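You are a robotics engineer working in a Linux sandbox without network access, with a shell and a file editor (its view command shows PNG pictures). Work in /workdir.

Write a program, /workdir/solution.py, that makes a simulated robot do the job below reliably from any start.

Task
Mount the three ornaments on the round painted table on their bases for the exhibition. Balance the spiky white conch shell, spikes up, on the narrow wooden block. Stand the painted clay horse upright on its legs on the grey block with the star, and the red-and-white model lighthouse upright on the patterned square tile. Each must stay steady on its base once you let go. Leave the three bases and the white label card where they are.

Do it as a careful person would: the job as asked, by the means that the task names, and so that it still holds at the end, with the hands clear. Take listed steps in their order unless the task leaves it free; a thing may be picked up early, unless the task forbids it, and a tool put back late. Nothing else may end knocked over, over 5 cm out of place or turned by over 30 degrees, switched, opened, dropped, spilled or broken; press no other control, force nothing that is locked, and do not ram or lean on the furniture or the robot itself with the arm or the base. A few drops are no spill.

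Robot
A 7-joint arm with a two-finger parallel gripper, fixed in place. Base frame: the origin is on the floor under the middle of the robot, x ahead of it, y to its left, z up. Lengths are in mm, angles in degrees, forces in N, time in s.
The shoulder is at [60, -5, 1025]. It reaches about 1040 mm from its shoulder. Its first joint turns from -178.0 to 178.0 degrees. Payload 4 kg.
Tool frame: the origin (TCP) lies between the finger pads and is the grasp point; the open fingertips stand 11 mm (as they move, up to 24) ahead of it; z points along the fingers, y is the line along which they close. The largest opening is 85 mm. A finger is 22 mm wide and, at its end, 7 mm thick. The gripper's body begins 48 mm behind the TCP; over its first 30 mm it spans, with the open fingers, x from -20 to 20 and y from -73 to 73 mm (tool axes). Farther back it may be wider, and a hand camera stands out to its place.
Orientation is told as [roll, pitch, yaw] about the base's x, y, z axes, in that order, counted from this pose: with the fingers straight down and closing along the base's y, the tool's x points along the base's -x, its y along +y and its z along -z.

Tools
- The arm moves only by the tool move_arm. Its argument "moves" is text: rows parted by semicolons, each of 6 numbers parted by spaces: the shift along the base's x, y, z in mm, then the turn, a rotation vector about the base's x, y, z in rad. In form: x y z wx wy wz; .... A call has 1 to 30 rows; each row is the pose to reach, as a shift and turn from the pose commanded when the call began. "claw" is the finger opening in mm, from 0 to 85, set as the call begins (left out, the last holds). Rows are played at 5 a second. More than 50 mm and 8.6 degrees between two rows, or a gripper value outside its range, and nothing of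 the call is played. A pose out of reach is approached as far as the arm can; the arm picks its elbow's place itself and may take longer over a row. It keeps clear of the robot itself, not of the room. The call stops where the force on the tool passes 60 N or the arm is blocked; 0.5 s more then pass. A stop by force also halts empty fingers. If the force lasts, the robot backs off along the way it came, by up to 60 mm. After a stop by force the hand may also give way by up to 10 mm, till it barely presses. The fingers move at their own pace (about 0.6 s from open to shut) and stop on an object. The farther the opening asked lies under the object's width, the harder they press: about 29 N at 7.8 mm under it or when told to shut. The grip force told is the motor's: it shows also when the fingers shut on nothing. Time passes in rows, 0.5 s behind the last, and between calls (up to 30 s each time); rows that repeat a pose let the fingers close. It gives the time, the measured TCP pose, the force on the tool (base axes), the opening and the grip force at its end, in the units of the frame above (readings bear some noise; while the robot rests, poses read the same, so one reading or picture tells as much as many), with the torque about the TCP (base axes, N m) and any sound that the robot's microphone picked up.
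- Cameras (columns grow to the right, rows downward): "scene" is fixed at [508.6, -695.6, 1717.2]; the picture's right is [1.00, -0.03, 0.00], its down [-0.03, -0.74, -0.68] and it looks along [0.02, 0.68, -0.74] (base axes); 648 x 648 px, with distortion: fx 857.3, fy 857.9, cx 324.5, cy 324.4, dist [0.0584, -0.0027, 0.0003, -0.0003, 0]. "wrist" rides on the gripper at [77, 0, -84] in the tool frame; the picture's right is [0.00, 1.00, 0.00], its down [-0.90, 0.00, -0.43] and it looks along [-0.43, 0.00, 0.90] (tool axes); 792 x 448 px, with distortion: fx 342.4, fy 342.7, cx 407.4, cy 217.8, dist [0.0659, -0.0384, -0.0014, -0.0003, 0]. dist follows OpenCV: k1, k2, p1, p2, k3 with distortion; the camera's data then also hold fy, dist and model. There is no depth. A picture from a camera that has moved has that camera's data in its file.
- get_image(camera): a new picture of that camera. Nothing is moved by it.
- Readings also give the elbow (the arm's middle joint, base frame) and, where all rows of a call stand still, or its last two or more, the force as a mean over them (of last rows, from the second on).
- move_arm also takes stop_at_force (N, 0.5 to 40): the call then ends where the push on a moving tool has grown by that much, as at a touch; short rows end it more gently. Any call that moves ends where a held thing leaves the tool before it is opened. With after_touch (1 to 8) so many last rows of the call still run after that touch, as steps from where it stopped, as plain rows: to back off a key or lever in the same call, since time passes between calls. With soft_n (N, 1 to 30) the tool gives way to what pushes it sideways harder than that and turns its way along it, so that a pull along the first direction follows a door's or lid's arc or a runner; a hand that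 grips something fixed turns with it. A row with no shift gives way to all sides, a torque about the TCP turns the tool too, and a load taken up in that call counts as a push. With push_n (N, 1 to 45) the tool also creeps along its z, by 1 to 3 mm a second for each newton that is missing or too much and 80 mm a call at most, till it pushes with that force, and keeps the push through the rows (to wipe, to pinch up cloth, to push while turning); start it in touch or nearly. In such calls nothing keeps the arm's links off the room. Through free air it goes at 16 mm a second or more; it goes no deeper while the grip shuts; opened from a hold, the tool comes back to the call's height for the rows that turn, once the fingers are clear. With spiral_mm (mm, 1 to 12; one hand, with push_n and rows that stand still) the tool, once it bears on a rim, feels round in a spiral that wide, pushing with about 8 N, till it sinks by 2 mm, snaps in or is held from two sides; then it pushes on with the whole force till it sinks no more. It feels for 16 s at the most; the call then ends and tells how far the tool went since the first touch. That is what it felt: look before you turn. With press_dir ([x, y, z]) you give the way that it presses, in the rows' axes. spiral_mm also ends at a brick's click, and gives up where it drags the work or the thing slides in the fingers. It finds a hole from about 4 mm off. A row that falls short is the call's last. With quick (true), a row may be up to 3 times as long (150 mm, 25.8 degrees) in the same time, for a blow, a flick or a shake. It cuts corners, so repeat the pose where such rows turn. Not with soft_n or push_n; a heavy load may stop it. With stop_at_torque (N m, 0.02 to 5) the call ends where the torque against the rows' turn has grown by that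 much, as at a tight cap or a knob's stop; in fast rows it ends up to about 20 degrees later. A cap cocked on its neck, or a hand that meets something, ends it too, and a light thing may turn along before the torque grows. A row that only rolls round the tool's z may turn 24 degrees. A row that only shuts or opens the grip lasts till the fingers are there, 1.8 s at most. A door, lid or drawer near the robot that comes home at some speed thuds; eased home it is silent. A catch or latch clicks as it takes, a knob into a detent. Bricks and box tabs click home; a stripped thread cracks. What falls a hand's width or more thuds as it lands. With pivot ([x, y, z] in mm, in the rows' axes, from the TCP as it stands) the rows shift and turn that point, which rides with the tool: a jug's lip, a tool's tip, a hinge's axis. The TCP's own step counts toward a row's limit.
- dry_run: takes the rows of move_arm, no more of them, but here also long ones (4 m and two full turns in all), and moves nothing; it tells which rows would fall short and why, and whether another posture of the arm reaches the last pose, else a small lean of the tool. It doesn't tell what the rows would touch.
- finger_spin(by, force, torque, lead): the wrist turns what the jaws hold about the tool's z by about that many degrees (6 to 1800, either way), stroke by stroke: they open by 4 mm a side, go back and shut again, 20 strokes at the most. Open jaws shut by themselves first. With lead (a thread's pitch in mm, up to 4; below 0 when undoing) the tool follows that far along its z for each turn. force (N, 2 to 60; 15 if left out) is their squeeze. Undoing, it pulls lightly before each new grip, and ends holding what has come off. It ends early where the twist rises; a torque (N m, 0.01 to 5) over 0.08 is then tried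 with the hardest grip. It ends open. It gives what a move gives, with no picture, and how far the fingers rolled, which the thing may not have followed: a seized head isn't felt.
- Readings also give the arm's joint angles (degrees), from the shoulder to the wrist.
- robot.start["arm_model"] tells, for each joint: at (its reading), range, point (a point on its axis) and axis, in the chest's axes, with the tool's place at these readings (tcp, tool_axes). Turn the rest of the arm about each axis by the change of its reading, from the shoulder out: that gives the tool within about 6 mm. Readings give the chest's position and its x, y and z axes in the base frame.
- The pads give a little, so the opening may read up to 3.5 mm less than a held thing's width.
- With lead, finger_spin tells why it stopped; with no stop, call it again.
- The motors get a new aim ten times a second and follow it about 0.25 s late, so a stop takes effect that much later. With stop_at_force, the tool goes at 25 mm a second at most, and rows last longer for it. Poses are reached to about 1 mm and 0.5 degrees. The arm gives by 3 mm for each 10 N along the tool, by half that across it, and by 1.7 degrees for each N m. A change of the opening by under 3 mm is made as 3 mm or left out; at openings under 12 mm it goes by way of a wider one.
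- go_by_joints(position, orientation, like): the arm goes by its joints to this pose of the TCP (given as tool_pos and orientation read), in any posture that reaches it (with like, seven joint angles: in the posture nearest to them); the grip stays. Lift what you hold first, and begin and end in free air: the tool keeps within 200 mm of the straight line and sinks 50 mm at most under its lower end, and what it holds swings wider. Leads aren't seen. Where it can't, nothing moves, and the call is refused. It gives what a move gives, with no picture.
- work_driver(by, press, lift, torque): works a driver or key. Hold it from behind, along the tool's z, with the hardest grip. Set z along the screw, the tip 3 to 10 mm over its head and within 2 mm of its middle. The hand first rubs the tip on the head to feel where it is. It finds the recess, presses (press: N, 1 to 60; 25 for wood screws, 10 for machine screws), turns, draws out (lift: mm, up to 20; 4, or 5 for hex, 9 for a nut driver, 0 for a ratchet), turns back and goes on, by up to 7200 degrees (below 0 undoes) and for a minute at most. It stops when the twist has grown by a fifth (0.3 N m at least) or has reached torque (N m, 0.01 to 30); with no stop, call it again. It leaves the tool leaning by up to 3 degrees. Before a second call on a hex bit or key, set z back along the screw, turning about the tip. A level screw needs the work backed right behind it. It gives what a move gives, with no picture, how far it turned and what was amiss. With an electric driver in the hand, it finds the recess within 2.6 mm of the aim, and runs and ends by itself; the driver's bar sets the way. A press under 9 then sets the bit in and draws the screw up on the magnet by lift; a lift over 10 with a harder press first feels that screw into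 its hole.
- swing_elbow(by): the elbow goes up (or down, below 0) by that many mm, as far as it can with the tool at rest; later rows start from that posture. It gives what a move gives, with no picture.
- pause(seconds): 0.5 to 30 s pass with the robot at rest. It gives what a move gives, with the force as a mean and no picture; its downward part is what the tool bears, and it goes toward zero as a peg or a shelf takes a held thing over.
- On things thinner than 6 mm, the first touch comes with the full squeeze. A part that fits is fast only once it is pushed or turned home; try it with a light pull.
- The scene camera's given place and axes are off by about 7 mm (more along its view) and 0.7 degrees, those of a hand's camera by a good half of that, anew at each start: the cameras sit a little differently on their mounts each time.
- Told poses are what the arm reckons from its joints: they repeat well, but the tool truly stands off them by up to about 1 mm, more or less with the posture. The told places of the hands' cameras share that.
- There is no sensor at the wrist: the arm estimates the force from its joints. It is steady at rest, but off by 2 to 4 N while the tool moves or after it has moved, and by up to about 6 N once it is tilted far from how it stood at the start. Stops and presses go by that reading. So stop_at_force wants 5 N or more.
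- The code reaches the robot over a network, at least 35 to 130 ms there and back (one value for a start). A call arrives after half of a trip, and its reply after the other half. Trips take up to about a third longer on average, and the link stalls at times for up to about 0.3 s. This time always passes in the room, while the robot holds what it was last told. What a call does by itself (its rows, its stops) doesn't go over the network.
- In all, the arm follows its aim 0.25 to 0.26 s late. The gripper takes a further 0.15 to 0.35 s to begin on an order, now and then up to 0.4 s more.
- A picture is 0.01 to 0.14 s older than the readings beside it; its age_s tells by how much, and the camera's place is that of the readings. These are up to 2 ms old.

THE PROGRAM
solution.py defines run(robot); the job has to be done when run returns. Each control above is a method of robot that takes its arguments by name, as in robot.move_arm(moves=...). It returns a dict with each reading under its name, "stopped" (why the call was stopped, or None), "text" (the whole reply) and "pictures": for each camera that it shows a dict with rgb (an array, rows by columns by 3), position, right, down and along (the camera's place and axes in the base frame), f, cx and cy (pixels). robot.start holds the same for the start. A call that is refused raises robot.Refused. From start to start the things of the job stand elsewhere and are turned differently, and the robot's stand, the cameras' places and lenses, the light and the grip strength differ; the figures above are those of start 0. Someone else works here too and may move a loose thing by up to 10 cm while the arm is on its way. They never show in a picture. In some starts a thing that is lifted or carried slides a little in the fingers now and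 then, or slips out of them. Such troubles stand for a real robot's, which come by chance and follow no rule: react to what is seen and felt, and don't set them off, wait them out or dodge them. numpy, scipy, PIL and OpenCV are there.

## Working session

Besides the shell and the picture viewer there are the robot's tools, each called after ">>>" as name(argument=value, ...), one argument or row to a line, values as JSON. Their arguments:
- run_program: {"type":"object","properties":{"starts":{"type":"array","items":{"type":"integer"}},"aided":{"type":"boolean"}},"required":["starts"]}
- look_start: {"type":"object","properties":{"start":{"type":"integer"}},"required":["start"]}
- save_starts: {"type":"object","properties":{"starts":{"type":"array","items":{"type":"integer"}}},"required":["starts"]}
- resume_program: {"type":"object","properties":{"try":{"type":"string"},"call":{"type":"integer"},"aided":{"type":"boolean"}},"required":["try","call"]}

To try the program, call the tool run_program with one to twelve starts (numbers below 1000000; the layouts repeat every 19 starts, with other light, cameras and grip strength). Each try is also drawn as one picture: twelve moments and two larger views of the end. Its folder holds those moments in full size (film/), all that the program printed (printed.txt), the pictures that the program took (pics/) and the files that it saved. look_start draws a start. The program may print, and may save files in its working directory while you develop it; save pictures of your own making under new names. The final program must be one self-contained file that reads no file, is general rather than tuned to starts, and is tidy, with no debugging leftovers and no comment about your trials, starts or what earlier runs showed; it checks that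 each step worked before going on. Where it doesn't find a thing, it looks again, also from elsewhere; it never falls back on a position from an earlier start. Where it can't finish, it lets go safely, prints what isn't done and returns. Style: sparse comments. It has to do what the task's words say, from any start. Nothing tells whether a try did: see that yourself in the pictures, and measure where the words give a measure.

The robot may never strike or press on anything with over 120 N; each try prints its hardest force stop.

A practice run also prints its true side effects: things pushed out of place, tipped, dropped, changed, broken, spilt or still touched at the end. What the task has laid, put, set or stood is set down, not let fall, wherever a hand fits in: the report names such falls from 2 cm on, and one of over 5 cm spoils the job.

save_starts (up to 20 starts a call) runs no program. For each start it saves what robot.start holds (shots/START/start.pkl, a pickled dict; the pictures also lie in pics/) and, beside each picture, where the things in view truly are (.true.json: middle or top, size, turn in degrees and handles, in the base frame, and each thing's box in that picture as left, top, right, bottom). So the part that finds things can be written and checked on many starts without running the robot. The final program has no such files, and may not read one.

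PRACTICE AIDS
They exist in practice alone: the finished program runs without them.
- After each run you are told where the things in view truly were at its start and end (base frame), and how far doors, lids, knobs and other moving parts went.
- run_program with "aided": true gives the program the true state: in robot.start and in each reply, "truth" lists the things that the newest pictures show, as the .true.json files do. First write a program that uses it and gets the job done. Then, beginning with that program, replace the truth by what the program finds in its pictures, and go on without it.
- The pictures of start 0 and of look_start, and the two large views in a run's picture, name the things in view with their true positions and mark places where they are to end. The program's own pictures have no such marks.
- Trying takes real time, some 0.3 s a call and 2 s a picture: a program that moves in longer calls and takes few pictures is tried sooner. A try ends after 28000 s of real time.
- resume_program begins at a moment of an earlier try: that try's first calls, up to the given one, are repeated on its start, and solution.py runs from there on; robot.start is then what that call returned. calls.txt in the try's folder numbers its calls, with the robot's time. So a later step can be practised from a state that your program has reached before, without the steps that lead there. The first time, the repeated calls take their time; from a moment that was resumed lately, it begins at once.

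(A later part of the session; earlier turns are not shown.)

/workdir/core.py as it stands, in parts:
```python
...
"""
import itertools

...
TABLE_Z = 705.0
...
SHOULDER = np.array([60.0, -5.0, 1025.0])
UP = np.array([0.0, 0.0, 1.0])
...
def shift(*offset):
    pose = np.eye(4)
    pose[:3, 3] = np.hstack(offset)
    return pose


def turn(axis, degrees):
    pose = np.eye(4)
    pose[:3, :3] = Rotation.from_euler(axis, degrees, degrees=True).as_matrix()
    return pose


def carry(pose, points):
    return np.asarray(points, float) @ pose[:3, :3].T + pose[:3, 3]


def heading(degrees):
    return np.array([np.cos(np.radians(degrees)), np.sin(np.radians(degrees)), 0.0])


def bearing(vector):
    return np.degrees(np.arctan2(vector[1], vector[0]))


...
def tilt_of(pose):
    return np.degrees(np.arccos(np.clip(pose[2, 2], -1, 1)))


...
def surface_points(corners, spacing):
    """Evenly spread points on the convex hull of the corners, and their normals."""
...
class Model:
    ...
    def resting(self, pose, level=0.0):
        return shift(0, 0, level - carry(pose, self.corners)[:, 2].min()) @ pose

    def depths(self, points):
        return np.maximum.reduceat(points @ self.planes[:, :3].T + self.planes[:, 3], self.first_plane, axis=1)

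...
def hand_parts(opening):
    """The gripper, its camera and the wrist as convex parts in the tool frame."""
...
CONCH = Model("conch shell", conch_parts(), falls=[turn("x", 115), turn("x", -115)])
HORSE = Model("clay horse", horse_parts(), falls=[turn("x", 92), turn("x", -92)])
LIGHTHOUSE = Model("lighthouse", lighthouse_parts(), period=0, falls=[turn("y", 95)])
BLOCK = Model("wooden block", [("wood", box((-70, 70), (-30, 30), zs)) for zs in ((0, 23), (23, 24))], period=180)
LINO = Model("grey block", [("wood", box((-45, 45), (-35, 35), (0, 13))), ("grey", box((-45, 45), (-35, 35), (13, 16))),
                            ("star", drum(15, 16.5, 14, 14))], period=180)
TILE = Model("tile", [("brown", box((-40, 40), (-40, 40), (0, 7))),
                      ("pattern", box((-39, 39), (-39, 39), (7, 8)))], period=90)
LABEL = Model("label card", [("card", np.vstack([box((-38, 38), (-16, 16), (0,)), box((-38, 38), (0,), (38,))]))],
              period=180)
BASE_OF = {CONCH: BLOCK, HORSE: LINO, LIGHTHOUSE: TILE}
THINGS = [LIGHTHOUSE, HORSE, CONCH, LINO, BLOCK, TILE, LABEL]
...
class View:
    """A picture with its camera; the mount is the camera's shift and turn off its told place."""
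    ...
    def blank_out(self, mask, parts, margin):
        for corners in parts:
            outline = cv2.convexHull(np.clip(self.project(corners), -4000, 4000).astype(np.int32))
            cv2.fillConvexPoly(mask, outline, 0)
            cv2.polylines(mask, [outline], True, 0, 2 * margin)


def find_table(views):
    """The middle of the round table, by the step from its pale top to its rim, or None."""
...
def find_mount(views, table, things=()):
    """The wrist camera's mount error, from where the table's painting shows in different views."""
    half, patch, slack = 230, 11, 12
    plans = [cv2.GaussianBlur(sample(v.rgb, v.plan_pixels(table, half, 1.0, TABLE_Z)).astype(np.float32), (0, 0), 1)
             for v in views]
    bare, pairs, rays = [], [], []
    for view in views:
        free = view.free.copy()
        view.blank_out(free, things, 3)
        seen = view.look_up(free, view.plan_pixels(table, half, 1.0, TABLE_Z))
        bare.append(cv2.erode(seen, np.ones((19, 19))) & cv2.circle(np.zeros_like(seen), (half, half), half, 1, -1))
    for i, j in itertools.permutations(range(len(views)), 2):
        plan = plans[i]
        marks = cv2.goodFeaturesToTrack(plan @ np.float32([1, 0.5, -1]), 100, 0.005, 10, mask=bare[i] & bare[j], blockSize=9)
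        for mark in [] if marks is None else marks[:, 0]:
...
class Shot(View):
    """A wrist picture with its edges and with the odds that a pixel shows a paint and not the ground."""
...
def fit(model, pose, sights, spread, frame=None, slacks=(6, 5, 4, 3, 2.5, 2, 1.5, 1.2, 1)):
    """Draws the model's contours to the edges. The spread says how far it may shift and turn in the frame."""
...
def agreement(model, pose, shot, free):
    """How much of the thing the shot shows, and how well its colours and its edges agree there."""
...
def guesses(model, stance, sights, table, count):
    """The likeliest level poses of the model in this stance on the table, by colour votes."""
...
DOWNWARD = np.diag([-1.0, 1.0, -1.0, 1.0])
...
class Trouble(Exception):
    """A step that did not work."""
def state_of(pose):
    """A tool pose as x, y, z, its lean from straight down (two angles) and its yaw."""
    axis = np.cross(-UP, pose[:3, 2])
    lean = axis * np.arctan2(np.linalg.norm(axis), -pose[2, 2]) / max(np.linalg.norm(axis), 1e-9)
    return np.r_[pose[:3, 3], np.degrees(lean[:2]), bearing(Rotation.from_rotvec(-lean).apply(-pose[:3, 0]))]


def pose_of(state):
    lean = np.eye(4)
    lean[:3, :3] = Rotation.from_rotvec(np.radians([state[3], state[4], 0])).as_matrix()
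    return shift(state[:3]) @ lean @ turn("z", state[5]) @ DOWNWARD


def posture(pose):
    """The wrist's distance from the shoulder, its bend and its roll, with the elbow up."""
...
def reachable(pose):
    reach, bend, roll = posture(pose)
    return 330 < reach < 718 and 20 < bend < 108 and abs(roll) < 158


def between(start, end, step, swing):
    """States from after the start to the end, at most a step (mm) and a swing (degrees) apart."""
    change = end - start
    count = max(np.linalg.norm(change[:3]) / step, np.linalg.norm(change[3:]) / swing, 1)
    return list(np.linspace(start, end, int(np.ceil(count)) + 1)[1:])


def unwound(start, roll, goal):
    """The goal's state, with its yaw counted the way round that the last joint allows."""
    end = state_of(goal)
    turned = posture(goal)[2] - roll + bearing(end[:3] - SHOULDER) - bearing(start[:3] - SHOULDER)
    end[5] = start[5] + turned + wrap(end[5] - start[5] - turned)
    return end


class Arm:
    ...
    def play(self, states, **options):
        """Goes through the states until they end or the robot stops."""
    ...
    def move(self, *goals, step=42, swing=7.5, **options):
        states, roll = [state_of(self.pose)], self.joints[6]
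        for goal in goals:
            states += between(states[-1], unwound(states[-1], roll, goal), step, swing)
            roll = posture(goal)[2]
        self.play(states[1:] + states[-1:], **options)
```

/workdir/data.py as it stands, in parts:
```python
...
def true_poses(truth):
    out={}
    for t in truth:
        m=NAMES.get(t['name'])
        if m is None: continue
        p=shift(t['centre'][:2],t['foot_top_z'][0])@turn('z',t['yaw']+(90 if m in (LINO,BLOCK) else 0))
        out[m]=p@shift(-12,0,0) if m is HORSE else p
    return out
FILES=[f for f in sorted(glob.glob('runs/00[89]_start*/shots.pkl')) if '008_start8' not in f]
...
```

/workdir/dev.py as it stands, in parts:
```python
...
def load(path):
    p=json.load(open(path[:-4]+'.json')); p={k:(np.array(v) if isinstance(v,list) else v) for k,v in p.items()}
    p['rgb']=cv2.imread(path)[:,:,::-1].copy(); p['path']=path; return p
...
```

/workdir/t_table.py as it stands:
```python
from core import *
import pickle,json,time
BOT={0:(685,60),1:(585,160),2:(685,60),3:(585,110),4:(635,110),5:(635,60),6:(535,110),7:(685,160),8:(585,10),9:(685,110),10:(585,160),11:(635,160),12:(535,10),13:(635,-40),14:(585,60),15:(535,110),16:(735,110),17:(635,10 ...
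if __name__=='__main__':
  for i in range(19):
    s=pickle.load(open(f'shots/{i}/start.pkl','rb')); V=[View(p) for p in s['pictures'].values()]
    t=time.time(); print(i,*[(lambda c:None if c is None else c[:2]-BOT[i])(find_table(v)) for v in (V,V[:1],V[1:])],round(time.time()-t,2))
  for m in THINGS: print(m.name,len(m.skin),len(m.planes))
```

```bash
cd /workdir
cat > src/c_scene.py <<'E'


# ---------------------------------------------------------------- scene

LEVEL = 10, 10, 0.01, 0.01, 0.01, 15
LOOSE = 10, 10, 5, 6, 6, 15
IN_HAND = 6, 1.5, 6, 2, 9, 3
CLEAR_Z = TABLE_Z + 190


def judge(model, pose, sights):
    """How many views' worth of the thing is seen, and how well they bear the pose out (over 0.4 is good)."""
    seen, colours, edges = np.array([agreement(model, pose, *sight) for sight in sights]).T
    return seen.sum(), seen @ (edges + 0.1 * np.minimum(colours - 0.5, 0.5)) / max(seen.sum(), 0.05)


def apart(model, pose, other):
    """The farthest that any of the thing lies from where it does in the other pose."""
    points = model.corners if model.period else np.array([0 * UP, model.height * UP])
    return min(np.linalg.norm(carry(pose, points) - carry(other @ turn("z", yaw), points), axis=1).max()
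               for yaw in range(0, 360, model.period or 360))


class Scene:
    """Where the table and the things on it were last seen."""

    def __init__(self, arm):
        self.arm = arm
        self.mount = None
        self.poses = {}
        self.doubts = {}
        self.table = find_table([View(picture) for picture in arm.robot.start["pictures"].values()])

    def picture(self):
        picture = self.arm.robot.get_image(camera="wrist")["pictures"]["wrist"]
        return picture, [carry(self.arm.pose, part) for part in hand_parts(self.arm.width)[:6]]

    def shoot(self, held=None):
        picture, hand = self.picture()
        return Shot(picture, self.mount, self.table, hand, self.parts(held) if held else ())

    def parts(self, *models):
        return [carry(self.poses[model], part) for model in models for part in model.parts]

    def sights(self, model, shots):
        """Each shot with its pixels that no finger or other ornament hides."""
        sights = []
        for shot in shots:
            distance = {m: np.linalg.norm(carry(pose, m.middle) - shot.eye) for m, pose in self.poses.items()}
            limit = distance.get(model, 0) if model in BASE_OF else np.inf
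            nearer = [m for m in BASE_OF if m is not model and distance.get(m, np.inf) < limit]
            free = shot.free.copy()
            shot.blank_out(free, self.parts(*nearer), 4)
            sights.append((shot, free))
        return sights

    def level(self, place):
        """The height of the table, or of the base at that place."""
        for base in set(BASE_OF.values()) & set(self.poses):
            if base.depths(carry(np.linalg.inv(self.poses[base]), [[place[0], place[1], TABLE_Z + 3]])).min() < 0:
                return TABLE_Z + base.height
        return TABLE_Z

    def settle(self, model, pose, sights):
        if model not in BASE_OF:
            return fit(model, pose, sights, LEVEL)
        pose = fit(model, model.resting(pose, self.level(carry(pose, model.middle))), sights, LOOSE)
        level = self.level(pose[:3, 3])
        if tilt_of(pose) > 6 or abs(pose[2, 3] - level) > 5:
            return pose
        return fit(model, shift(pose[:2, 3], level) @ turn("z", bearing(pose[:3, 0])), sights, LEVEL, slacks=(2, 1.2, 1))

    def locate(self, model, shots):
        sights = self.sights(model, shots)
        starts = [self.poses[model]] if model in self.poses else []
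        found = []
        for stance in [np.eye(4)] + model.falls:
            for start in starts + guesses(model, stance, sights, self.table, 4):
                pose = self.settle(model, start, sights)
                seen, score = judge(model, pose, sights)
                found.append((score * min(seen / 0.6, 1), pose))
            score, pose = max(found, key=lambda item: item[0])
            starts = []
            if score > 0.45:
                break
        if score > 0.35:
            self.poses[model] = pose
        else:
            self.poses.pop(model, None)

    def seek_table(self):
        views = [View(self.arm.robot.get_image(camera="scene")["pictures"]["scene"])]
        for azimuth in (-30, 0, 30):
            self.arm.move(pose_of(np.r_[SHOULDER + 480 * heading(azimuth), 0, 0, azimuth + 60]))
            views.append(View(self.picture()[0]))
        self.table = find_table(views)
        if self.table is None:
            raise Trouble("the round table was not seen")

    def survey(self, variant):
        """Looks at the table from all round and finds everything anew."""
        self.arm.rise(CLEAR_Z)
        if self.table is None:
            self.seek_table()
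        side = np.sign(self.arm.joints[6]) or 1
        pictures = []
        for yaw, back, height in ((35, 130, 275), (110, 100, 275), (180, 50, 275), (225, 0, 195), (280, 100, 275)):
            yaw = -side * (yaw + 17 * (variant % 3))
            place = self.table - back * heading(bearing(self.table - SHOULDER) + yaw) + (height + 15 * (variant % 2)) * UP
            out = place - SHOULDER
            place[:2] -= out[:2] * max(0, 1 - 660 / np.hypot(*out[:2]))
            self.arm.move(pose_of(np.r_[place, 0, 0, bearing(out) + yaw]))
            pictures.append(self.picture())
        if self.mount is None:
            self.calibrate(pictures)
        self.locate_all(pictures)

    def locate_all(self, pictures):
        shots = [Shot(picture, self.mount, self.table, hand) for picture, hand in pictures]
        for model in THINGS:
            self.locate(model, shots)
        return shots

    def calibrate(self, pictures):
        shots = [Shot(picture, np.zeros(6), self.table, hand) for picture, hand in pictures]
        table = find_table(shots)
        self.table = self.table if table is None else table
        self.mount = find_mount(shots, self.table)
        shots = self.locate_all(pictures)
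        self.mount = find_mount(shots, self.table, self.parts(*self.poses))

    def confirm(self, shot, target, held=None):
        """Follows the target in a new shot, and raises Trouble if anything is not where it was."""
        for model, pose in list(self.poses.items()):
            sights = self.sights(model, [shot])
            if model in (held, LABEL) or judge(model, pose, sights)[0] < (0.1 if model is target else 0.5):
                continue
            now = fit(model, pose, sights, LEVEL)
            seen, score = judge(model, now, sights)
            if score > 0.33 and apart(model, now, pose) < 12:
                if model is target and seen > 0.4:
                    self.poses[model] = now
            elif model not in self.doubts or apart(model, self.doubts[model], pose) > 4:
                self.doubts[model] = pose
                raise Trouble(f"the {model.name} is not where it was")

    def follow_held(self, model, grip):
        """A new shot, and the held thing's pose in the hand as that shows it."""
        tool = self.arm.pose
        self.poses[model] = tool @ grip
        shot = self.shoot(model)
        sights = [(shot, shot.free)]
        found = []
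        for slide, swing in ((0, 0), (10, 0), (4, 14), (4, -14)):
            pose = fit(model, tool @ shift(0, 0, slide) @ turn("y", swing) @ grip, sights, IN_HAND, tool)
            found.append((judge(model, pose, sights)[1] - 0.0015 * apart(model, pose, tool @ grip), pose))
        score, pose = max(found, key=lambda item: item[0])
        if score > 0.3:
            self.poses[model] = pose
        return shot, np.linalg.inv(tool) @ self.poses[model]

    def mounted(self, model):
        base = BASE_OF[model]
        if model not in self.poses or base not in self.poses:
            return False
        pose = np.linalg.inv(self.poses[base]) @ self.poses[model]
        feet = carry(pose, model.corners[model.corners[:, 2] < 3])
        within = (np.abs(feet[:, :2]) < base.corners[:, :2].max(axis=0)).all()
        return within and np.hypot(*pose[:2, 3]) < 18 and tilt_of(pose) < 8 and abs(pose[2, 3] - base.height) < 5
E
cat > src/d_job.py <<'E'


# ---------------------------------------------------------------- planning

HOVER = 125
GAP = 17


class Relief:
    """The heights of the table and of some things on it, widened by safety margins."""
    CELL, HALF, MARGINS = 2.0, 400, (13, 8, 4)

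    def __init__(self, scene, without):
        self.corner = scene.table[:2] - self.HALF
        heights = np.full((int(2 * self.HALF / self.CELL),) * 2, TABLE_Z, np.float32)
        for model, pose in scene.poses.items():
            if model not in without:
                points = carry(pose, np.vstack([model.skin, model.corners]))
                np.maximum.at(heights, self.cells(points), points[:, 2])
        discs = [cv2.getStructuringElement(cv2.MORPH_ELLIPSE, (2 * round(m / self.CELL) + 1,) * 2) for m in self.MARGINS]
        self.heights = [cv2.dilate(heights, disc) for disc in discs]

    def cells(self, points):
        cells = np.clip(np.rint((points[..., :2] - self.corner) / self.CELL), 0, 2 * self.HALF / self.CELL - 1).astype(int)
        return cells[..., 0], cells[..., 1]

    def overlap(self, points, grade=0):
        return (self.heights[grade][self.cells(points)] - points[..., 2]).max(axis=-1)

    def tightness(self, points):
        """0 if the points are well clear of everything, more if they come close, and inf if they touch."""
        for grade, cost in enumerate((0, 1.5, 5)):
            if self.overlap(points, grade) < -1:
                return cost
        return np.inf


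@functools.cache
def hand_points(opening):
    parts = hand_parts(opening)
    points = np.vstack(parts + [surface_points(part, 6.0)[0] for part in parts])
    return points[points[:, 2] > -180]


class Grasp:
    """A tool pose in the thing's frame, with the thing's width there and the opening to come with."""

    def __init__(self, pose, width, opening, cost):
        self.pose, self.width, self.opening, self.cost = pose, width, opening, cost

    def swept(self):
        fingers = hand_points(self.width)
        open_hand = hand_points(self.opening)
        return np.vstack([fingers[fingers[:, 2] > -45]] + [open_hand - back * UP for back in (0, 25, 55, 90)])


def top_grasps(model):
    if model is CONCH:
        return [Grasp(shift(x, 0, 57) @ turn("z", yaw) @ DOWNWARD, 76, 85, abs(x) / 4)
                for x in (0, -7, 7) for yaw in (0, 180)]
    if model is HORSE:
        return [Grasp(shift(-7, 0, 55) @ turn("y", lean) @ shift(0, 0, 7) @ turn("z", yaw) @ DOWNWARD, 35, 64,
                      abs(lean) / 10 + yaw / 360) for lean in (0, -12, -24) for yaw in (0, 180)]
    return [Grasp(shift(0, 0, 104) @ turn("z", yaw) @ turn("y", lean) @ shift(0, 0, -6) @ DOWNWARD, 42, 66, abs(lean) / 10)
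            for lean in (0, -10, 10, -20, 20, -30, 30) for yaw in range(0, 360, 15)]


def stands_on(scene, model):
    """Poses of the thing on its base, each with a cost."""
    base = scene.poses[BASE_OF[model]]
    top = TABLE_Z + BASE_OF[model].height
    inward = heading(bearing(SHOULDER - base[:3, 3]))
    yaws = {CONCH: (0, -10, 10, -20, 20, -30, 30), HORSE: (0, -10, 10, -20, 20), LIGHTHOUSE: range(0, 180, 15)}[model]
    # The conch rolls upright by itself, so it may be let go leaning where the block is far away.
    leans = (0, -8, 8, -15, 15, -22, 22) if model is CONCH else (0,)
    offsets = (0,) if model is LIGHTHOUSE else (0, 6, 11)
    return [(abs(lean) / 6 + offset / 3 + (abs(yaw) / 8 if model.period else 0),
             model.resting(shift(offset * inward) @ base @ turn("z", yaw + flip) @ turn("y", lean), top))
            for yaw, flip, lean, offset in itertools.product(yaws, (0, 180), leans, offsets)]


def table_spots(table, radius, spacing):
    steps = np.arange(-(radius // spacing), radius // spacing + 1) * spacing
    return [table + (x, y, 0) for x in steps for y in steps if np.hypot(x, y) <= radius]


def stands_aside(scene, model, avoid):
    """Upright poses of the thing on bare table, away from the things to avoid."""
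    here = scene.poses[model]
    others = {m: carry(pose, m.skin[::4])[:, :2] for m, pose in scene.poses.items() if m is not model}
    stands = []
    for spot in table_spots(scene.table, 190, 25):
        gaps = {m: np.linalg.norm(points - spot[:2], axis=1).min() for m, points in others.items()}
        radius = np.hypot(*model.corners.T[:2]).max()
        cramped = sum(max(0, (100 if m in avoid else 50 if m in BASE_OF else 20) + radius - gap) for m, gap in gaps.items())
        if min(gaps.values(), default=np.inf) > radius + 5 and reachable(pose_of(np.r_[spot + 150 * UP, 0, 0, 180])):
            stands.append((cramped / 10 + np.linalg.norm(spot - here[:3, 3]) / 60, spot))
    return [(cost + abs(yaw) / 90, shift(spot) @ turn("z", bearing(here[:3, 0]) + yaw))
            for cost, spot in sorted(stands, key=lambda stand: stand[0])[:8] for yaw in range(-180, 180, 30)]


def best_stand(relief, model, grasp, stands, tool):
    """The cheapest stand at which the hand, now at the tool pose, can set the thing down in this grasp."""
    best, swept, roll = (np.inf, None), grasp.swept(), posture(tool)[2]
    for cost, stand in sorted(stands, key=lambda item: item[0]):
        if cost >= best[0]:
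            break
        goal = stand @ grasp.pose
        if reachable(goal):
            reach, _, goal_roll = posture(goal)
            cost += abs(goal_roll - roll) / 100 + max(0, reach - 700) / 12
            if cost < best[0]:
                cost += relief.tightness(carry(goal, swept))
                cost += relief.tightness(carry(stand, model.skin) + 4 * UP)
                best = min(best, (cost, stand), key=lambda item: item[0])
    return best


def plan_move(scene, model, stands, ignoring=()):
    """The cheapest grasp from which the thing can be brought to one of the stands, or None."""
    relief = Relief(scene, (model, *ignoring))
    options = []
    for grasp in top_grasps(model):
        tool = scene.poses[model] @ grasp.pose
        if reachable(tool):
            cost = grasp.cost + abs(posture(tool)[2]) / 200 + relief.tightness(carry(tool, grasp.swept()))
            options.append((cost, grasp, tool))
    best = np.inf, None
    for cost, grasp, tool in sorted(options, key=lambda option: option[0]):
        if cost < best[0]:
            best = min(best, (cost + best_stand(relief, model, grasp, stands, tool)[0], grasp), key=lambda item: item[0])
    return best[1]


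def carry_path(scene, model, grip, goal):
    """States that take the held thing low over the table and round what stands on it, to over the goal."""
    arm, relief = scene.arm, Relief(scene, (model,))
    body = np.vstack([carry(grip, np.vstack([model.corners, model.skin[::4]])), hand_points(round(arm.width))[::3]])
    first = state_of(arm.pose)
    last = unwound(first, arm.joints[6], goal)
    vias = [(first + last) / 2] + [np.r_[spot[:2], (first + share * (last - first))[2:]]
                                   for spot in table_spots(scene.table, 195, 48) for share in (0, 0.5, 1)]
    best = np.inf, None
    for via in vias:
        if via is not vias[0] and not reachable(pose_of(via)):
            continue
        states = np.array([first] + between(first, via, 14, 6) + between(via, last, 14, 6))
        points = np.array([carry(pose_of(state), body) for state in states])
        heights = ndimage.maximum_filter1d(states[:, 2] + relief.overlap(points) + GAP, 3)
        drops = points[..., 2].min(axis=1) + heights - states[:, 2] - TABLE_Z
        states[:, 2] = heights
        best = min(best, ((1 + (drops / 30) ** 2).sum(), states), key=lambda item: item[0])
    return best[1]


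# ---------------------------------------------------------------- the job

class Job:
    def __init__(self, robot):
        self.arm = Arm(robot)
        self.scene = Scene(self.arm)
        self.held = self.grasp = self.source = None

    def pick(self, model, grasp):
        arm, scene = self.arm, self.scene
        arm.rise(CLEAR_Z)
        hover = eased(scene.poses[model] @ grasp.pose @ shift(0, 0, -HOVER))
        arm.move(eased(shift(0, 0, max(0, CLEAR_Z - hover[2, 3])) @ hover), hover, claw=85)
        scene.confirm(scene.shoot(), model)
        goal = scene.poses[model] @ grasp.pose
        arm.move(eased(goal @ shift(0, 0, 15 - HOVER)), claw=grasp.opening)
        # The conch only stays in the fingers when they reach as deep as its spikes allow.
        short = arm.feel_to(goal, 3 if model is CONCH else 0)
        if short > 4:
            arm.move(hover)
            raise Trouble(f"the hand met something on its way to the {model.name}")
        grip = np.linalg.inv(grasp.pose @ shift(0, 0, -short))
        arm.set_claw(0)
        if not (-1.5 if model is CONCH else -8) < arm.width - grasp.width < 12:
            arm.set_claw(grasp.opening)
            arm.move(hover)
            raise Trouble(f"the fingers did not close on the {model.name} as they should")
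        self.held, self.source = model, scene.poses[model]
        self.grasp = Grasp(np.linalg.inv(grip), round(arm.width), grasp.opening, 0)

    def check_hold(self):
        if self.arm.stopped and "left the tool" in self.arm.stopped or self.arm.width < self.grasp.width - 18:
            model, self.held = self.held, None
            raise Trouble(f"the {model.name} slipped out of the fingers")

    def look_in_hand(self, target=None):
        shot, grip = self.scene.follow_held(self.held, np.linalg.inv(self.grasp.pose))
        if apart(self.held, grip, np.linalg.inv(self.grasp.pose)) > 3:
            self.grasp.pose = np.linalg.inv(grip)
        return shot

    def bring(self, stands):
        """Carries the held thing to just over the best of the stands, and returns that."""
        arm, scene, model = self.arm, self.scene, self.held
        _, stand = best_stand(Relief(scene, (model,)), model, self.grasp, stands, arm.pose)
        if stand is None:
            raise Trouble(f"there is no room to set the {model.name} down")
        arm.follow(carry_path(scene, model, np.linalg.inv(self.grasp.pose), stand @ self.grasp.pose))
        self.check_hold()
        if arm.stopped:
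            raise Trouble(f"the arm was stopped while it carried the {model.name}")
        return stand

    def let_go(self):
        arm, model = self.arm, self.held
        pose = arm.pose @ np.linalg.inv(self.grasp.pose)
        arm.set_claw(self.grasp.opening)
        self.held, self.scene.poses[model] = None, pose
        arm.move(arm.pose @ shift(0, 0, -30), step=10)
        arm.move(eased(arm.pose @ shift(0, 0, 30 - HOVER)), step=25)

    def set_down(self, stand):
        model = self.held
        short = self.arm.feel_to(stand @ self.grasp.pose, 8, -UP)
        self.check_hold()
        if not -7 < short < 8:
            self.arm.move(shift(0, 0, GAP) @ self.arm.pose, step=10)
            raise Trouble(f"the {model.name} did not touch down where it should")
        self.let_go()
        self.scene.poses[model] = shift(stand[:2, 3], self.scene.level(stand[:3, 3])) @ turn("z", bearing(stand[:3, 0]))

    def move_thing(self, model, grasp, stands, base=None):
        self.pick(model, grasp)
        self.arm.move(shift(0, 0, GAP) @ self.arm.pose, step=8)
        self.check_hold()
        self.scene.confirm(self.look_in_hand(), None, model)
        stand = self.bring(stands)
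        self.scene.confirm(self.look_in_hand(), base, model)
        self.set_down(stand)
        self.arm.set_claw(85)
        self.scene.confirm(self.scene.shoot(), model)

    def put_back(self):
        """Sets a thing that is still held down where it came from, or else where the hand is."""
        try:
            self.set_down(self.bring([(0, self.source)] + stands_aside(self.scene, self.held, ())))
        except Trouble:
            if self.held:
                self.arm.feel_to(self.held.resting(self.arm.pose @ np.linalg.inv(self.grasp.pose), TABLE_Z)
                                 @ self.grasp.pose, 8, -UP)
                self.let_go()

    def advance(self, model):
        """Mounts the thing, or moves aside another ornament that is in the way."""
        scene, base = self.scene, BASE_OF[model]
        for thing in (model, base):
            if thing not in scene.poses:
                raise Trouble(f"the {thing.name} was not seen")
        stands = stands_on(scene, model)
        grasp = plan_move(scene, model, stands)
        if grasp:
            return self.move_thing(model, grasp, stands, base)
        loose = [m for m in BASE_OF if m is not model and m in scene.poses and not scene.mounted(m)]
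        for other in sorted(loose, key=lambda m: plan_move(scene, model, stands, (m,)) is None):
            aside = stands_aside(scene, other, (model, base))
            grasp = plan_move(scene, other, aside)
            if grasp:
                return self.move_thing(other, grasp, aside)
        raise Trouble(f"there is no way to bring the {model.name} to its base")

    def work(self):
        scene, setbacks, surveys = self.scene, dict.fromkeys(BASE_OF, 0), 0
        stale = True
        for _ in range(30):
            model = None
            try:
                if stale:
                    surveys += 1
                    scene.survey(surveys - 1)
                model = next((m for m in BASE_OF if not scene.mounted(m) and setbacks[m] < 6), None)
                if model is None and stale:
                    return
                stale = model is None
                if model:
                    self.advance(model)
            except Trouble as trouble:
                print(f"Looking again: {trouble}.")
                stale = True
                if model:
                    setbacks[model] += 1
                if self.held:
                    self.put_back()


def run(robot):
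    job = Job(robot)
    job.work()
    missing = [model.name for model in BASE_OF if not job.scene.mounted(model)]
    print("Not mounted: " + ", ".join(missing) + "." if missing else "All three ornaments stand on their bases.")
E
python - <<'E'
s=open('src/c_arm.py').read()
s=s.replace('''def between(''','''def eased(pose):
    """The pose, leaned outward as far as it takes to reach it."""
    outward = bearing(pose[:3, 3] - SHOULDER)
    step = shift(pose[:3, 3]) @ turn("z", outward) @ turn("y", -1) @ turn("z", -outward) @ shift(-pose[:3, 3])
    for _ in range(45):
        if posture(pose)[0] > 712:
            pose = step @ pose
    return pose


def between(''')
s+='''
    def follow(self, waypoints):
        states = [state_of(self.pose)]
        for waypoint in waypoints:
            states += between(states[-1], waypoint, 20, 7)
        self.play(states[1:] + states[-1:])

    def rise(self, height):
        if self.pose[2, 3] < height - 25:
            self.move(eased(shift(0, 0, height - self.pose[2, 3]) @ self.pose), step=25)

    def set_claw(self, opening):
        self.play([state_of(self.pose)] * 4, claw=opening)

    def feel_to(self, goal, beyond, way=None):
        """Goes to the goal and a little beyond it, till it touches. Returns how far short of the goal it is."""
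        way = goal[:3, 2] if way is None else way
        short = np.inf
        for _ in range(3):
            before, now = short, state_of(self.pose)
            far = (goal[:3, 3] - now[:3]) @ way
            marks = [unwound(now, self.joints[6], shift(-back * way) @ goal) for back in (min(far, 70), min(far, 8), -beyond)]
            states = between(now, marks[0], 5, 2) + between(marks[0], marks[1], 5, 2) + between(marks[1], marks[2], 2, 2)
            self.play(states + states[-1:], stop_at_force=5.5)
            short = (goal[:3, 3] - self.pose[:3, 3]) @ way
            if not self.stopped or short < 2.5 or before - short < 2:
                break
        return short
'''
open('src/c_arm.py','w').write(s)
s=open('src/a_models.py').read()
s=s.replace("import itertools","import functools\nimport itertools")
open('src/a_models.py','w').write(s)
s=open('src/b0_view.py').read()
s=s.replace('''    bare, pairs, rays = [], [], []
''','''    bare, pairs, rays = [], [], []
''')
open('src/b0_view.py','w').write(s)
E
cat > mk.sh <<'E'
#!/bin/bash
cd /workdir; cat src/[a-d]*.py > core.py
case "$1" in
 dev) cat core.py hooks.py $2 > solution.py;;
 final) cp core.py solution.py;;
esac
E
./mk.sh; cat > t_plan.py <<'E'
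from data import *
from t_table import BOT
import sys
class FakeArm: pass
class Sc(Scene):
    def __init__(s,poses,table): s.poses=dict(poses); s.table=table; s.arm=FakeArm()
L={}
for f in FILES:
    S=pickle.load(open(f,'rb')); P={}
    for x in S[::-1]: P.update(true_poses(x['truth']))
    L[int(f.split('start')[1].split('/')[0])%19]=P
def do(sc,m,grasp,stands):
    tool=sc.poses[m]@grasp.pose; c,st=best_stand(Relief(sc,(m,)),m,grasp,stands,tool); goal=st@grasp.pose
    sc.arm.pose=shift(0,0,GAP)@tool; sc.arm.joints=[0]*6+[posture(tool)[2]]; sc.arm.width=grasp.width
    path=carry_path(sc,m,np.linalg.inv(grasp.pose),goal); sc.poses[m]=shift(st[:2,3],sc.level(st[:3,3]))@turn('z',bearing(st[:3,0]))
    return f'{m.name[:5]} g{grasp.cost:.1f} t{Relief(sc,(m,)).tightness(carry(tool,grasp.swept()))} s{c:.1f} r{posture(goal)[0]:.0f}/{max(posture(pose_of(p))[0] for p in path):.0f} n{len(path)} h{path[:,2].max()-tool[2,3]:.0f}'
if __name__=='__main__':
  for k in sorted(L):
    sc=Sc(L[k],np.r_[BOT[k],TABLE_Z]); out=[]; t=time.time()
    for m in BASE_OF:
      for _ in range(3):
        st=stands_on(sc,m); g=plan_move(sc,m,st)
        if g: out.append(do(sc,m,g,st)); break
        loose=[o for o in BASE_OF if o is not m and not sc.mounted(o)]
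        for o in sorted(loose,key=lambda o:plan_move(sc,m,st,(o,)) is None):
            a=stands_aside(sc,o,(m,BASE_OF[m])); g=plan_move(sc,o,a)
            if g: out.append('PARK '+do(sc,o,g,a)); break
        else: out.append('FAIL '+m.name); break
    print(k,' | '.join(out),all(map(sc.mounted,BASE_OF)),round(time.time()-t))
E
export OMP_NUM_THREADS=1 OPENBLAS_NUM_THREADS=1; python t_plan.py
```

```text
0 conch g0.0 t0 s1.9 r695/697 n18 h42 | clay  g0.0 t0 s0.6 r575/609 n15 h34 | light g1.0 t0 s0.0 r661/663 n27 h25 True 1
1 conch g1.8 t5 s0.0 r623/625 n15 h41 | clay  g0.5 t0 s0.1 r547/549 n14 h34 | light g0.0 t0 s0.0 r641/643 n21 h25 True 1
2 conch g0.0 t0 s1.3 r716/717 n15 h41 | clay  g0.0 t0 s0.4 r701/702 n20 h34 | light g0.0 t0 s0.1 r702/704 n17 h25 True 1
3 conch g0.0 t0 s0.0 r614/616 n15 h41 | clay  g0.5 t0 s0.4 r583/585 n16 h34 | light g0.0 t0 s0.1 r617/620 n13 h25 True 1
4 conch g0.0 t0 s0.0 r664/666 n15 h41 | clay  g0.5 t0 s0.4 r575/577 n14 h34 | light g0.0 t0 s0.0 r662/665 n17 h25 True 1
5 conch g0.0 t0 s1.6 r714/716 n21 h41 | clay  g0.5 t0 s0.7 r567/569 n17 h34 | light g0.0 t0 s0.0 r663/666 n19 h25 True 1
6 conch g1.8 t1.5 s0.0 r557/560 n16 h41 | clay  g0.5 t0 s0.5 r543/545 n13 h34 | light g0.0 t0 s0.0 r549/552 n16 h25 True 1
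7 conch g1.8 t1.5 s0.8 r708/710 n20 h41 | clay  g0.0 t0 s1.8 r714/716 n15 h34 | light g1.0 t0 s0.0 r695/697 n17 h25 True 1
8 conch g0.0 t0 s0.1 r672/674 n19 h41 | clay  g0.0 t0 s0.6 r452/533 n16 h34 | light g0.0 t0 s0.1 r609/612 n25 h25 True 1
9 conch g0.0 t0 s1.1 r714/715 n14 h41 | clay  g0.0 t0 s0.5 r590/598 n13 h34 | light g2.0 t0 s0.5 r693/695 n42 h65 True 1
10 conch g0.0 t0 s0.0 r602/604 n13 h41 | clay  g0.0 t0 s0.8 r627/629 n17 h34 | light g0.0 t0 s0.0 r672/674 n15 h25 True 1
11 conch g0.0 t0 s1.4 r685/687 n15 h42 | PARK light g0.0 t0 s4.9 r460/572 n25 h17 | PARK light g0.0 t0 s0.0 r460/464 n3 h17 | PARK light g0.0 t0 s0.0 r460/464 n3 h17 | light g0.0 t0 s0.1 r689/691 n30 h33 False 2
12 conch g0.0 t0 s0.1 r637/640 n20 h41 | clay  g0.0 t0 s0.1 r466/469 n16 h34 | light g0.0 t0 s0.0 r574/577 n19 h25 True 1
13 PARK light g0.0 t0 s1.6 r483/492 n8 h17 | conch g0.0 t0 s0.0 r682/684 n15 h41 | clay  g0.5 t0 s0.1 r633/635 n21 h34 | light g0.0 t0 s0.1 r673/676 n17 h25 True 2
14 conch g0.0 t0 s0.1 r695/697 n20 h41 | PARK light g0.0 t0 s1.3 r387/447 n7 h17 | clay  g0.0 t0 s0.7 r587/589 n17 h34 | light g0.0 t0 s0.1 r629/632 n21 h25 True 2
15 conch g0.0 t0 s0.4 r616/618 n20 h41 | PARK light g0.0 t0 s1.8 r487/491 n9 h17 | clay  g1.2 t0 s0.1 r526/529 n15 h34 | light g0.0 t0 s0.0 r647/650 n19 h25 True 2
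16 conch g1.8 t5 s7.5 r712/713 n24 h47 | clay  g1.2 t0 s1.8 r717/719 n20 h34 | light g1.0 t0 s0.0 r690/693 n14 h25 True 1
17 conch g0.0 t0 s0.2 r663/665 n16 h41 | clay  g0.5 t0 s0.4 r622/624 n22 h34 | light g0.0 t0 s0.0 r682/684 n18 h25 True 1
18 conch g0.0 t0 s4.7 r704/705 n19 h45 | clay  g0.5 t0 s0.1 r642/651 n17 h34 | light g0.0 t0 s0.1 r698/700 n15 h25 True 1
```

```bash
cd /workdir; python - <<'E'
s=open('src/d_job.py').read()
s=s.replace('''        return [Grasp(shift(-7, 0, 55) @ turn("y", lean) @ shift(0, 0, 7) @ turn("z", yaw) @ DOWNWARD, 35, 64,
                      abs(lean) / 10 + yaw / 360) for lean in (0, -12, -24) for yaw in (0, 180)]
''','''        return [Grasp(shift(-7, 0, 55) @ turn("xy", (roll, lean)) @ shift(0, 0, 7) @ turn("z", yaw) @ DOWNWARD, 35, 64,
                      abs(lean) / 10 + abs(roll) / 4 + yaw / 360)
                for roll in (0, -8, 8, -15, 15, -22, 22) for lean in (0, -12, -24) for yaw in (0, 180)]
''')
s=s.replace('''        for other in sorted(loose, key=lambda m: plan_move(scene, model, stands, (m,)) is None):
''','''        in_the_way = [m for m in loose if plan_move(scene, model, stands, (m,))]
        for other in in_the_way or (loose if plan_move(scene, model, stands, loose) else ()):
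''')
open('src/d_job.py','w').write(s)
E
cat > hooks.py <<'E'


import pickle, time, traceback
np.set_printoptions(suppress=True,precision=1,linewidth=200)
LOG=open('log.txt','w'); REC=[]; STATE={'t':0,'truth':{}}
NAMES={'clay horse':HORSE,'lino block':LINO,'small model lighthouse':LIGHTHOUSE,'painted tile':TILE,'conch shell':CONCH,'wooden plaque':BLOCK,'exhibit label':LABEL}
def log(*a): print(f"{STATE['t']:.0f}",*a,file=LOG,flush=True)
def brief(m,p):
    w=carry(p,m.corners); return np.r_[(w.min(0)+w.max(0))[:2]/2,w[:,2].min()-705,bearing(p[:3,0]),tilt_of(p)]
def tru(m):
    t=STATE['truth'].get(m)
    return '' if t is None else f"true {t['centre'][:2]} {t['foot_top_z'][0]-705} {t['yaw']} {t['tilt']}"
class Spy:
    def __init__(s,r): s.r=r; s.start=r.start; s.Refused=r.Refused; s.n=0
    def __getattr__(s,name):
        def call(**k):
            r=getattr(s.r,name)(**k); s.n+=1
            STATE['t']=r.get('t',STATE['t'])
            if 'truth' in r and name=='get_image': STATE['truth']={NAMES[t['name']]:t for t in r['truth'] if t['name'] in NAMES}
            if name=='get_image':
                j=STATE['job']
                REC.append(dict(n=s.n,pic=r['pictures'][k['camera']],truth=r.get('truth'),tool=j.arm.pose,width=j.arm.width,mount=j.scene.mount,C=j.scene.table,poses={m.name:p for m,p in j.scene.poses.items()},held=j.held and j.held.name))
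            elif name!='dry_run':
                ex=[l for l in r['text'].split('\n') if 'reach' in l or 'sound' in l or 'hear' in l or 'microphone' in l]
                log(f' .{s.n}',{a:b for a,b in k.items() if a!='moves'},r['tool_pos'],r['orientation'],'F',r['contact_force'],'w',r['width'],r['grasp_force'],'J',np.round(r['joint angles']).astype(int),(r['stopped'] or '')[:70],*ex)
            return r
        return call
def hook(cls,name,after):
    f=getattr(cls,name)
    def g(self,*a,**k):
        r=f(self,*a,**k); after(self,r,*a); return r
    setattr(cls,name,g)
_judge=judge
def _la(sc,shots,*a):
    for m in THINGS:
        log('S',m.name,*([brief(m,sc.poses[m]),np.array(judge(m,sc.poses[m],sc.sights(m,shots))).round(2).tolist()] if m in sc.poses else ['MISSING']),tru(m))
hook(Scene,'locate_all',_la)
hook(Scene,'calibrate',lambda sc,r,*a:log('mount',sc.mount[:3],np.degrees(sc.mount[3:]),sc.table))
_confirm=Scene.confirm
def confirm(sc,shot,target,held=None):
    o=[]
    for m,p in sc.poses.items():
        if m is held: continue
        si=sc.sights(m,[shot]); q=fit(m,p,si,LEVEL); a,b=judge(m,q,si)
        if a>.05: o.append(f'{m.name[:5]} {a:.2f} {b:.2f} {apart(m,p,q):.1f}')
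    log('C',' | '.join(o))
    _confirm(sc,shot,target,held)
    if target: log('T',target.name,brief(target,sc.poses[target]),tru(target))
Scene.confirm=confirm
def _fh(sc,r,m,grip):
    d=r[1]@np.linalg.inv(grip); c=carry(np.linalg.inv(grip),[0,0,0])
    log('H',m.name,'d',d[:3,3],Rotation.from_matrix(d[:3,:3]).as_rotvec(degrees=True),np.array(judge(m,sc.poses[m],[(r[0],r[0].free)])).round(2).tolist(),brief(m,sc.poses[m]),tru(m))
hook(Scene,'follow_held',_fh)
hook(Arm,'feel_to',lambda a,r,*x:log('short',round(r,1)))
_ti=Trouble.__init__
def _tinit(s,msg): log('TROUBLE',msg); _ti(s,msg)
Trouble.__init__=_tinit
hook(Job,'__init__',lambda j,r,*a:STATE.update(job=j))
_run=run
def run(robot):
    t=time.time()
    try: _run(Spy(robot))
    finally: log('end',round(time.time()-t)); pickle.dump(REC,open('rec.pkl','wb'))
E
./mk.sh dev; export OMP_NUM_THREADS=1 OPENBLAS_NUM_THREADS=1; python t_plan.py | sed -n '12p;17p'; df -h /workdir | tail -1
```

```text
11 conch g0.0 t0 s1.4 r685/687 n15 h42 | clay  g2.5 t0 s0.8 r563/711 n15 h34 | light g0.0 t0 s0.1 r689/691 n11 h25 True 1
16 conch g1.8 t5 s7.5 r712/713 n24 h47 | clay  g2.0 t0 s0.4 r675/677 n20 h34 | light g1.0 t0 s0.0 r690/693 n14 h25 True 1
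/dev/vda        252G  2.0G   80G   3% /
```

>>> run_program(
  starts=[2,3],
  aided=true,
)

```text
start 2: the program ran to its end; ended at 162 s after 86 calls; force stops 0; side effects: none; picture: runs/010_start2/film.png
truly, at the start (base frame, mm): clay horse middle [529.0, 183.0, 760.0], turned 74.0 degrees; lino block middle [754.0, 60.0, 713.0], turned -173.0 degrees; small model lighthouse middle [547.0, 64.0, 772.0], turned -24.0 degrees; painted tile middle [725.0, 197.0, 709.0], turned -77.0 degrees; conch shell middle [585.0, -60.0, 757.0], turned 180.0 degrees; wooden plaque middle [770.0, -60.0, 717.0], turned -90.0 degrees; exhibit label middle [840.0, 120.0, 724.0], turned -110.0 degrees
truly, at the end (base frame, mm): clay horse middle [754.0, 72.0, 776.0], turned 98.0 degrees; lino block middle [754.0, 60.0, 713.0], turned -173.0 degrees; small model lighthouse middle [725.0, 197.0, 780.0], turned -12.0 degrees; painted tile middle [725.0, 197.0, 709.0], turned -77.0 degrees; conch shell middle [769.0, -59.0, 781.0], turned -180.0 degrees; wooden plaque middle [770.0, -60.0, 717.0], turned -90.0 degrees; exhibit label middle [840.0, 120.0, 724.0], turned -110.0 degrees
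Looking again: the hand met something on its way to the conch shell.
All three ornaments stand on their bases.

start 3: the program ran to its end; ended at 162 s after 85 calls; force stops 0; side effects: none; picture: runs/010_start3/film.png
truly, at the start (base frame, mm): clay horse middle [487.0, 283.0, 760.0], turned 64.0 degrees; lino block middle [627.0, 143.0, 713.0], turned -82.0 degrees; small model lighthouse middle [500.0, 145.0, 772.0], turned 131.0 degrees; painted tile middle [611.0, 255.0, 709.0], turned 41.0 degrees; conch shell middle [485.0, -10.0, 757.0], turned 180.0 degrees; wooden plaque middle [670.0, -10.0, 717.0], turned -90.0 degrees; decorated bottle middle [430.0, 620.0, 1087.0], turned -140.0 degrees; near radiator valve middle [875.0, 314.0, 1036.0], turned to 0.0 degrees (shut 0.0, open 180.0); exhibit label middle [740.0, 170.0, 724.0], turned -110.0 degrees
truly, at the end (base frame, mm): clay horse middle [639.0, 144.0, 776.0], turned 8.0 degrees; lino block middle [627.0, 143.0, 713.0], turned -82.0 degrees; small model lighthouse middle [612.0, 255.0, 780.0], turned 138.0 degrees; painted tile middle [611.0, 255.0, 709.0], turned 41.0 degrees; conch shell middle [669.0, -12.0, 781.0], turned -180.0 degrees; wooden plaque middle [670.0, -10.0, 717.0], turned -90.0 degrees; exhibit label middle [740.0, 170.0, 724.0], turned -110.0 degrees
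truly, parts that move: near radiator valve turns from 0 (shut) to 180 (open) degrees: 0 at the start, 0 to 0 on the way, 0 at the end
Looking again: the hand met something on its way to the conch shell.
All three ornaments stand on their bases.
```

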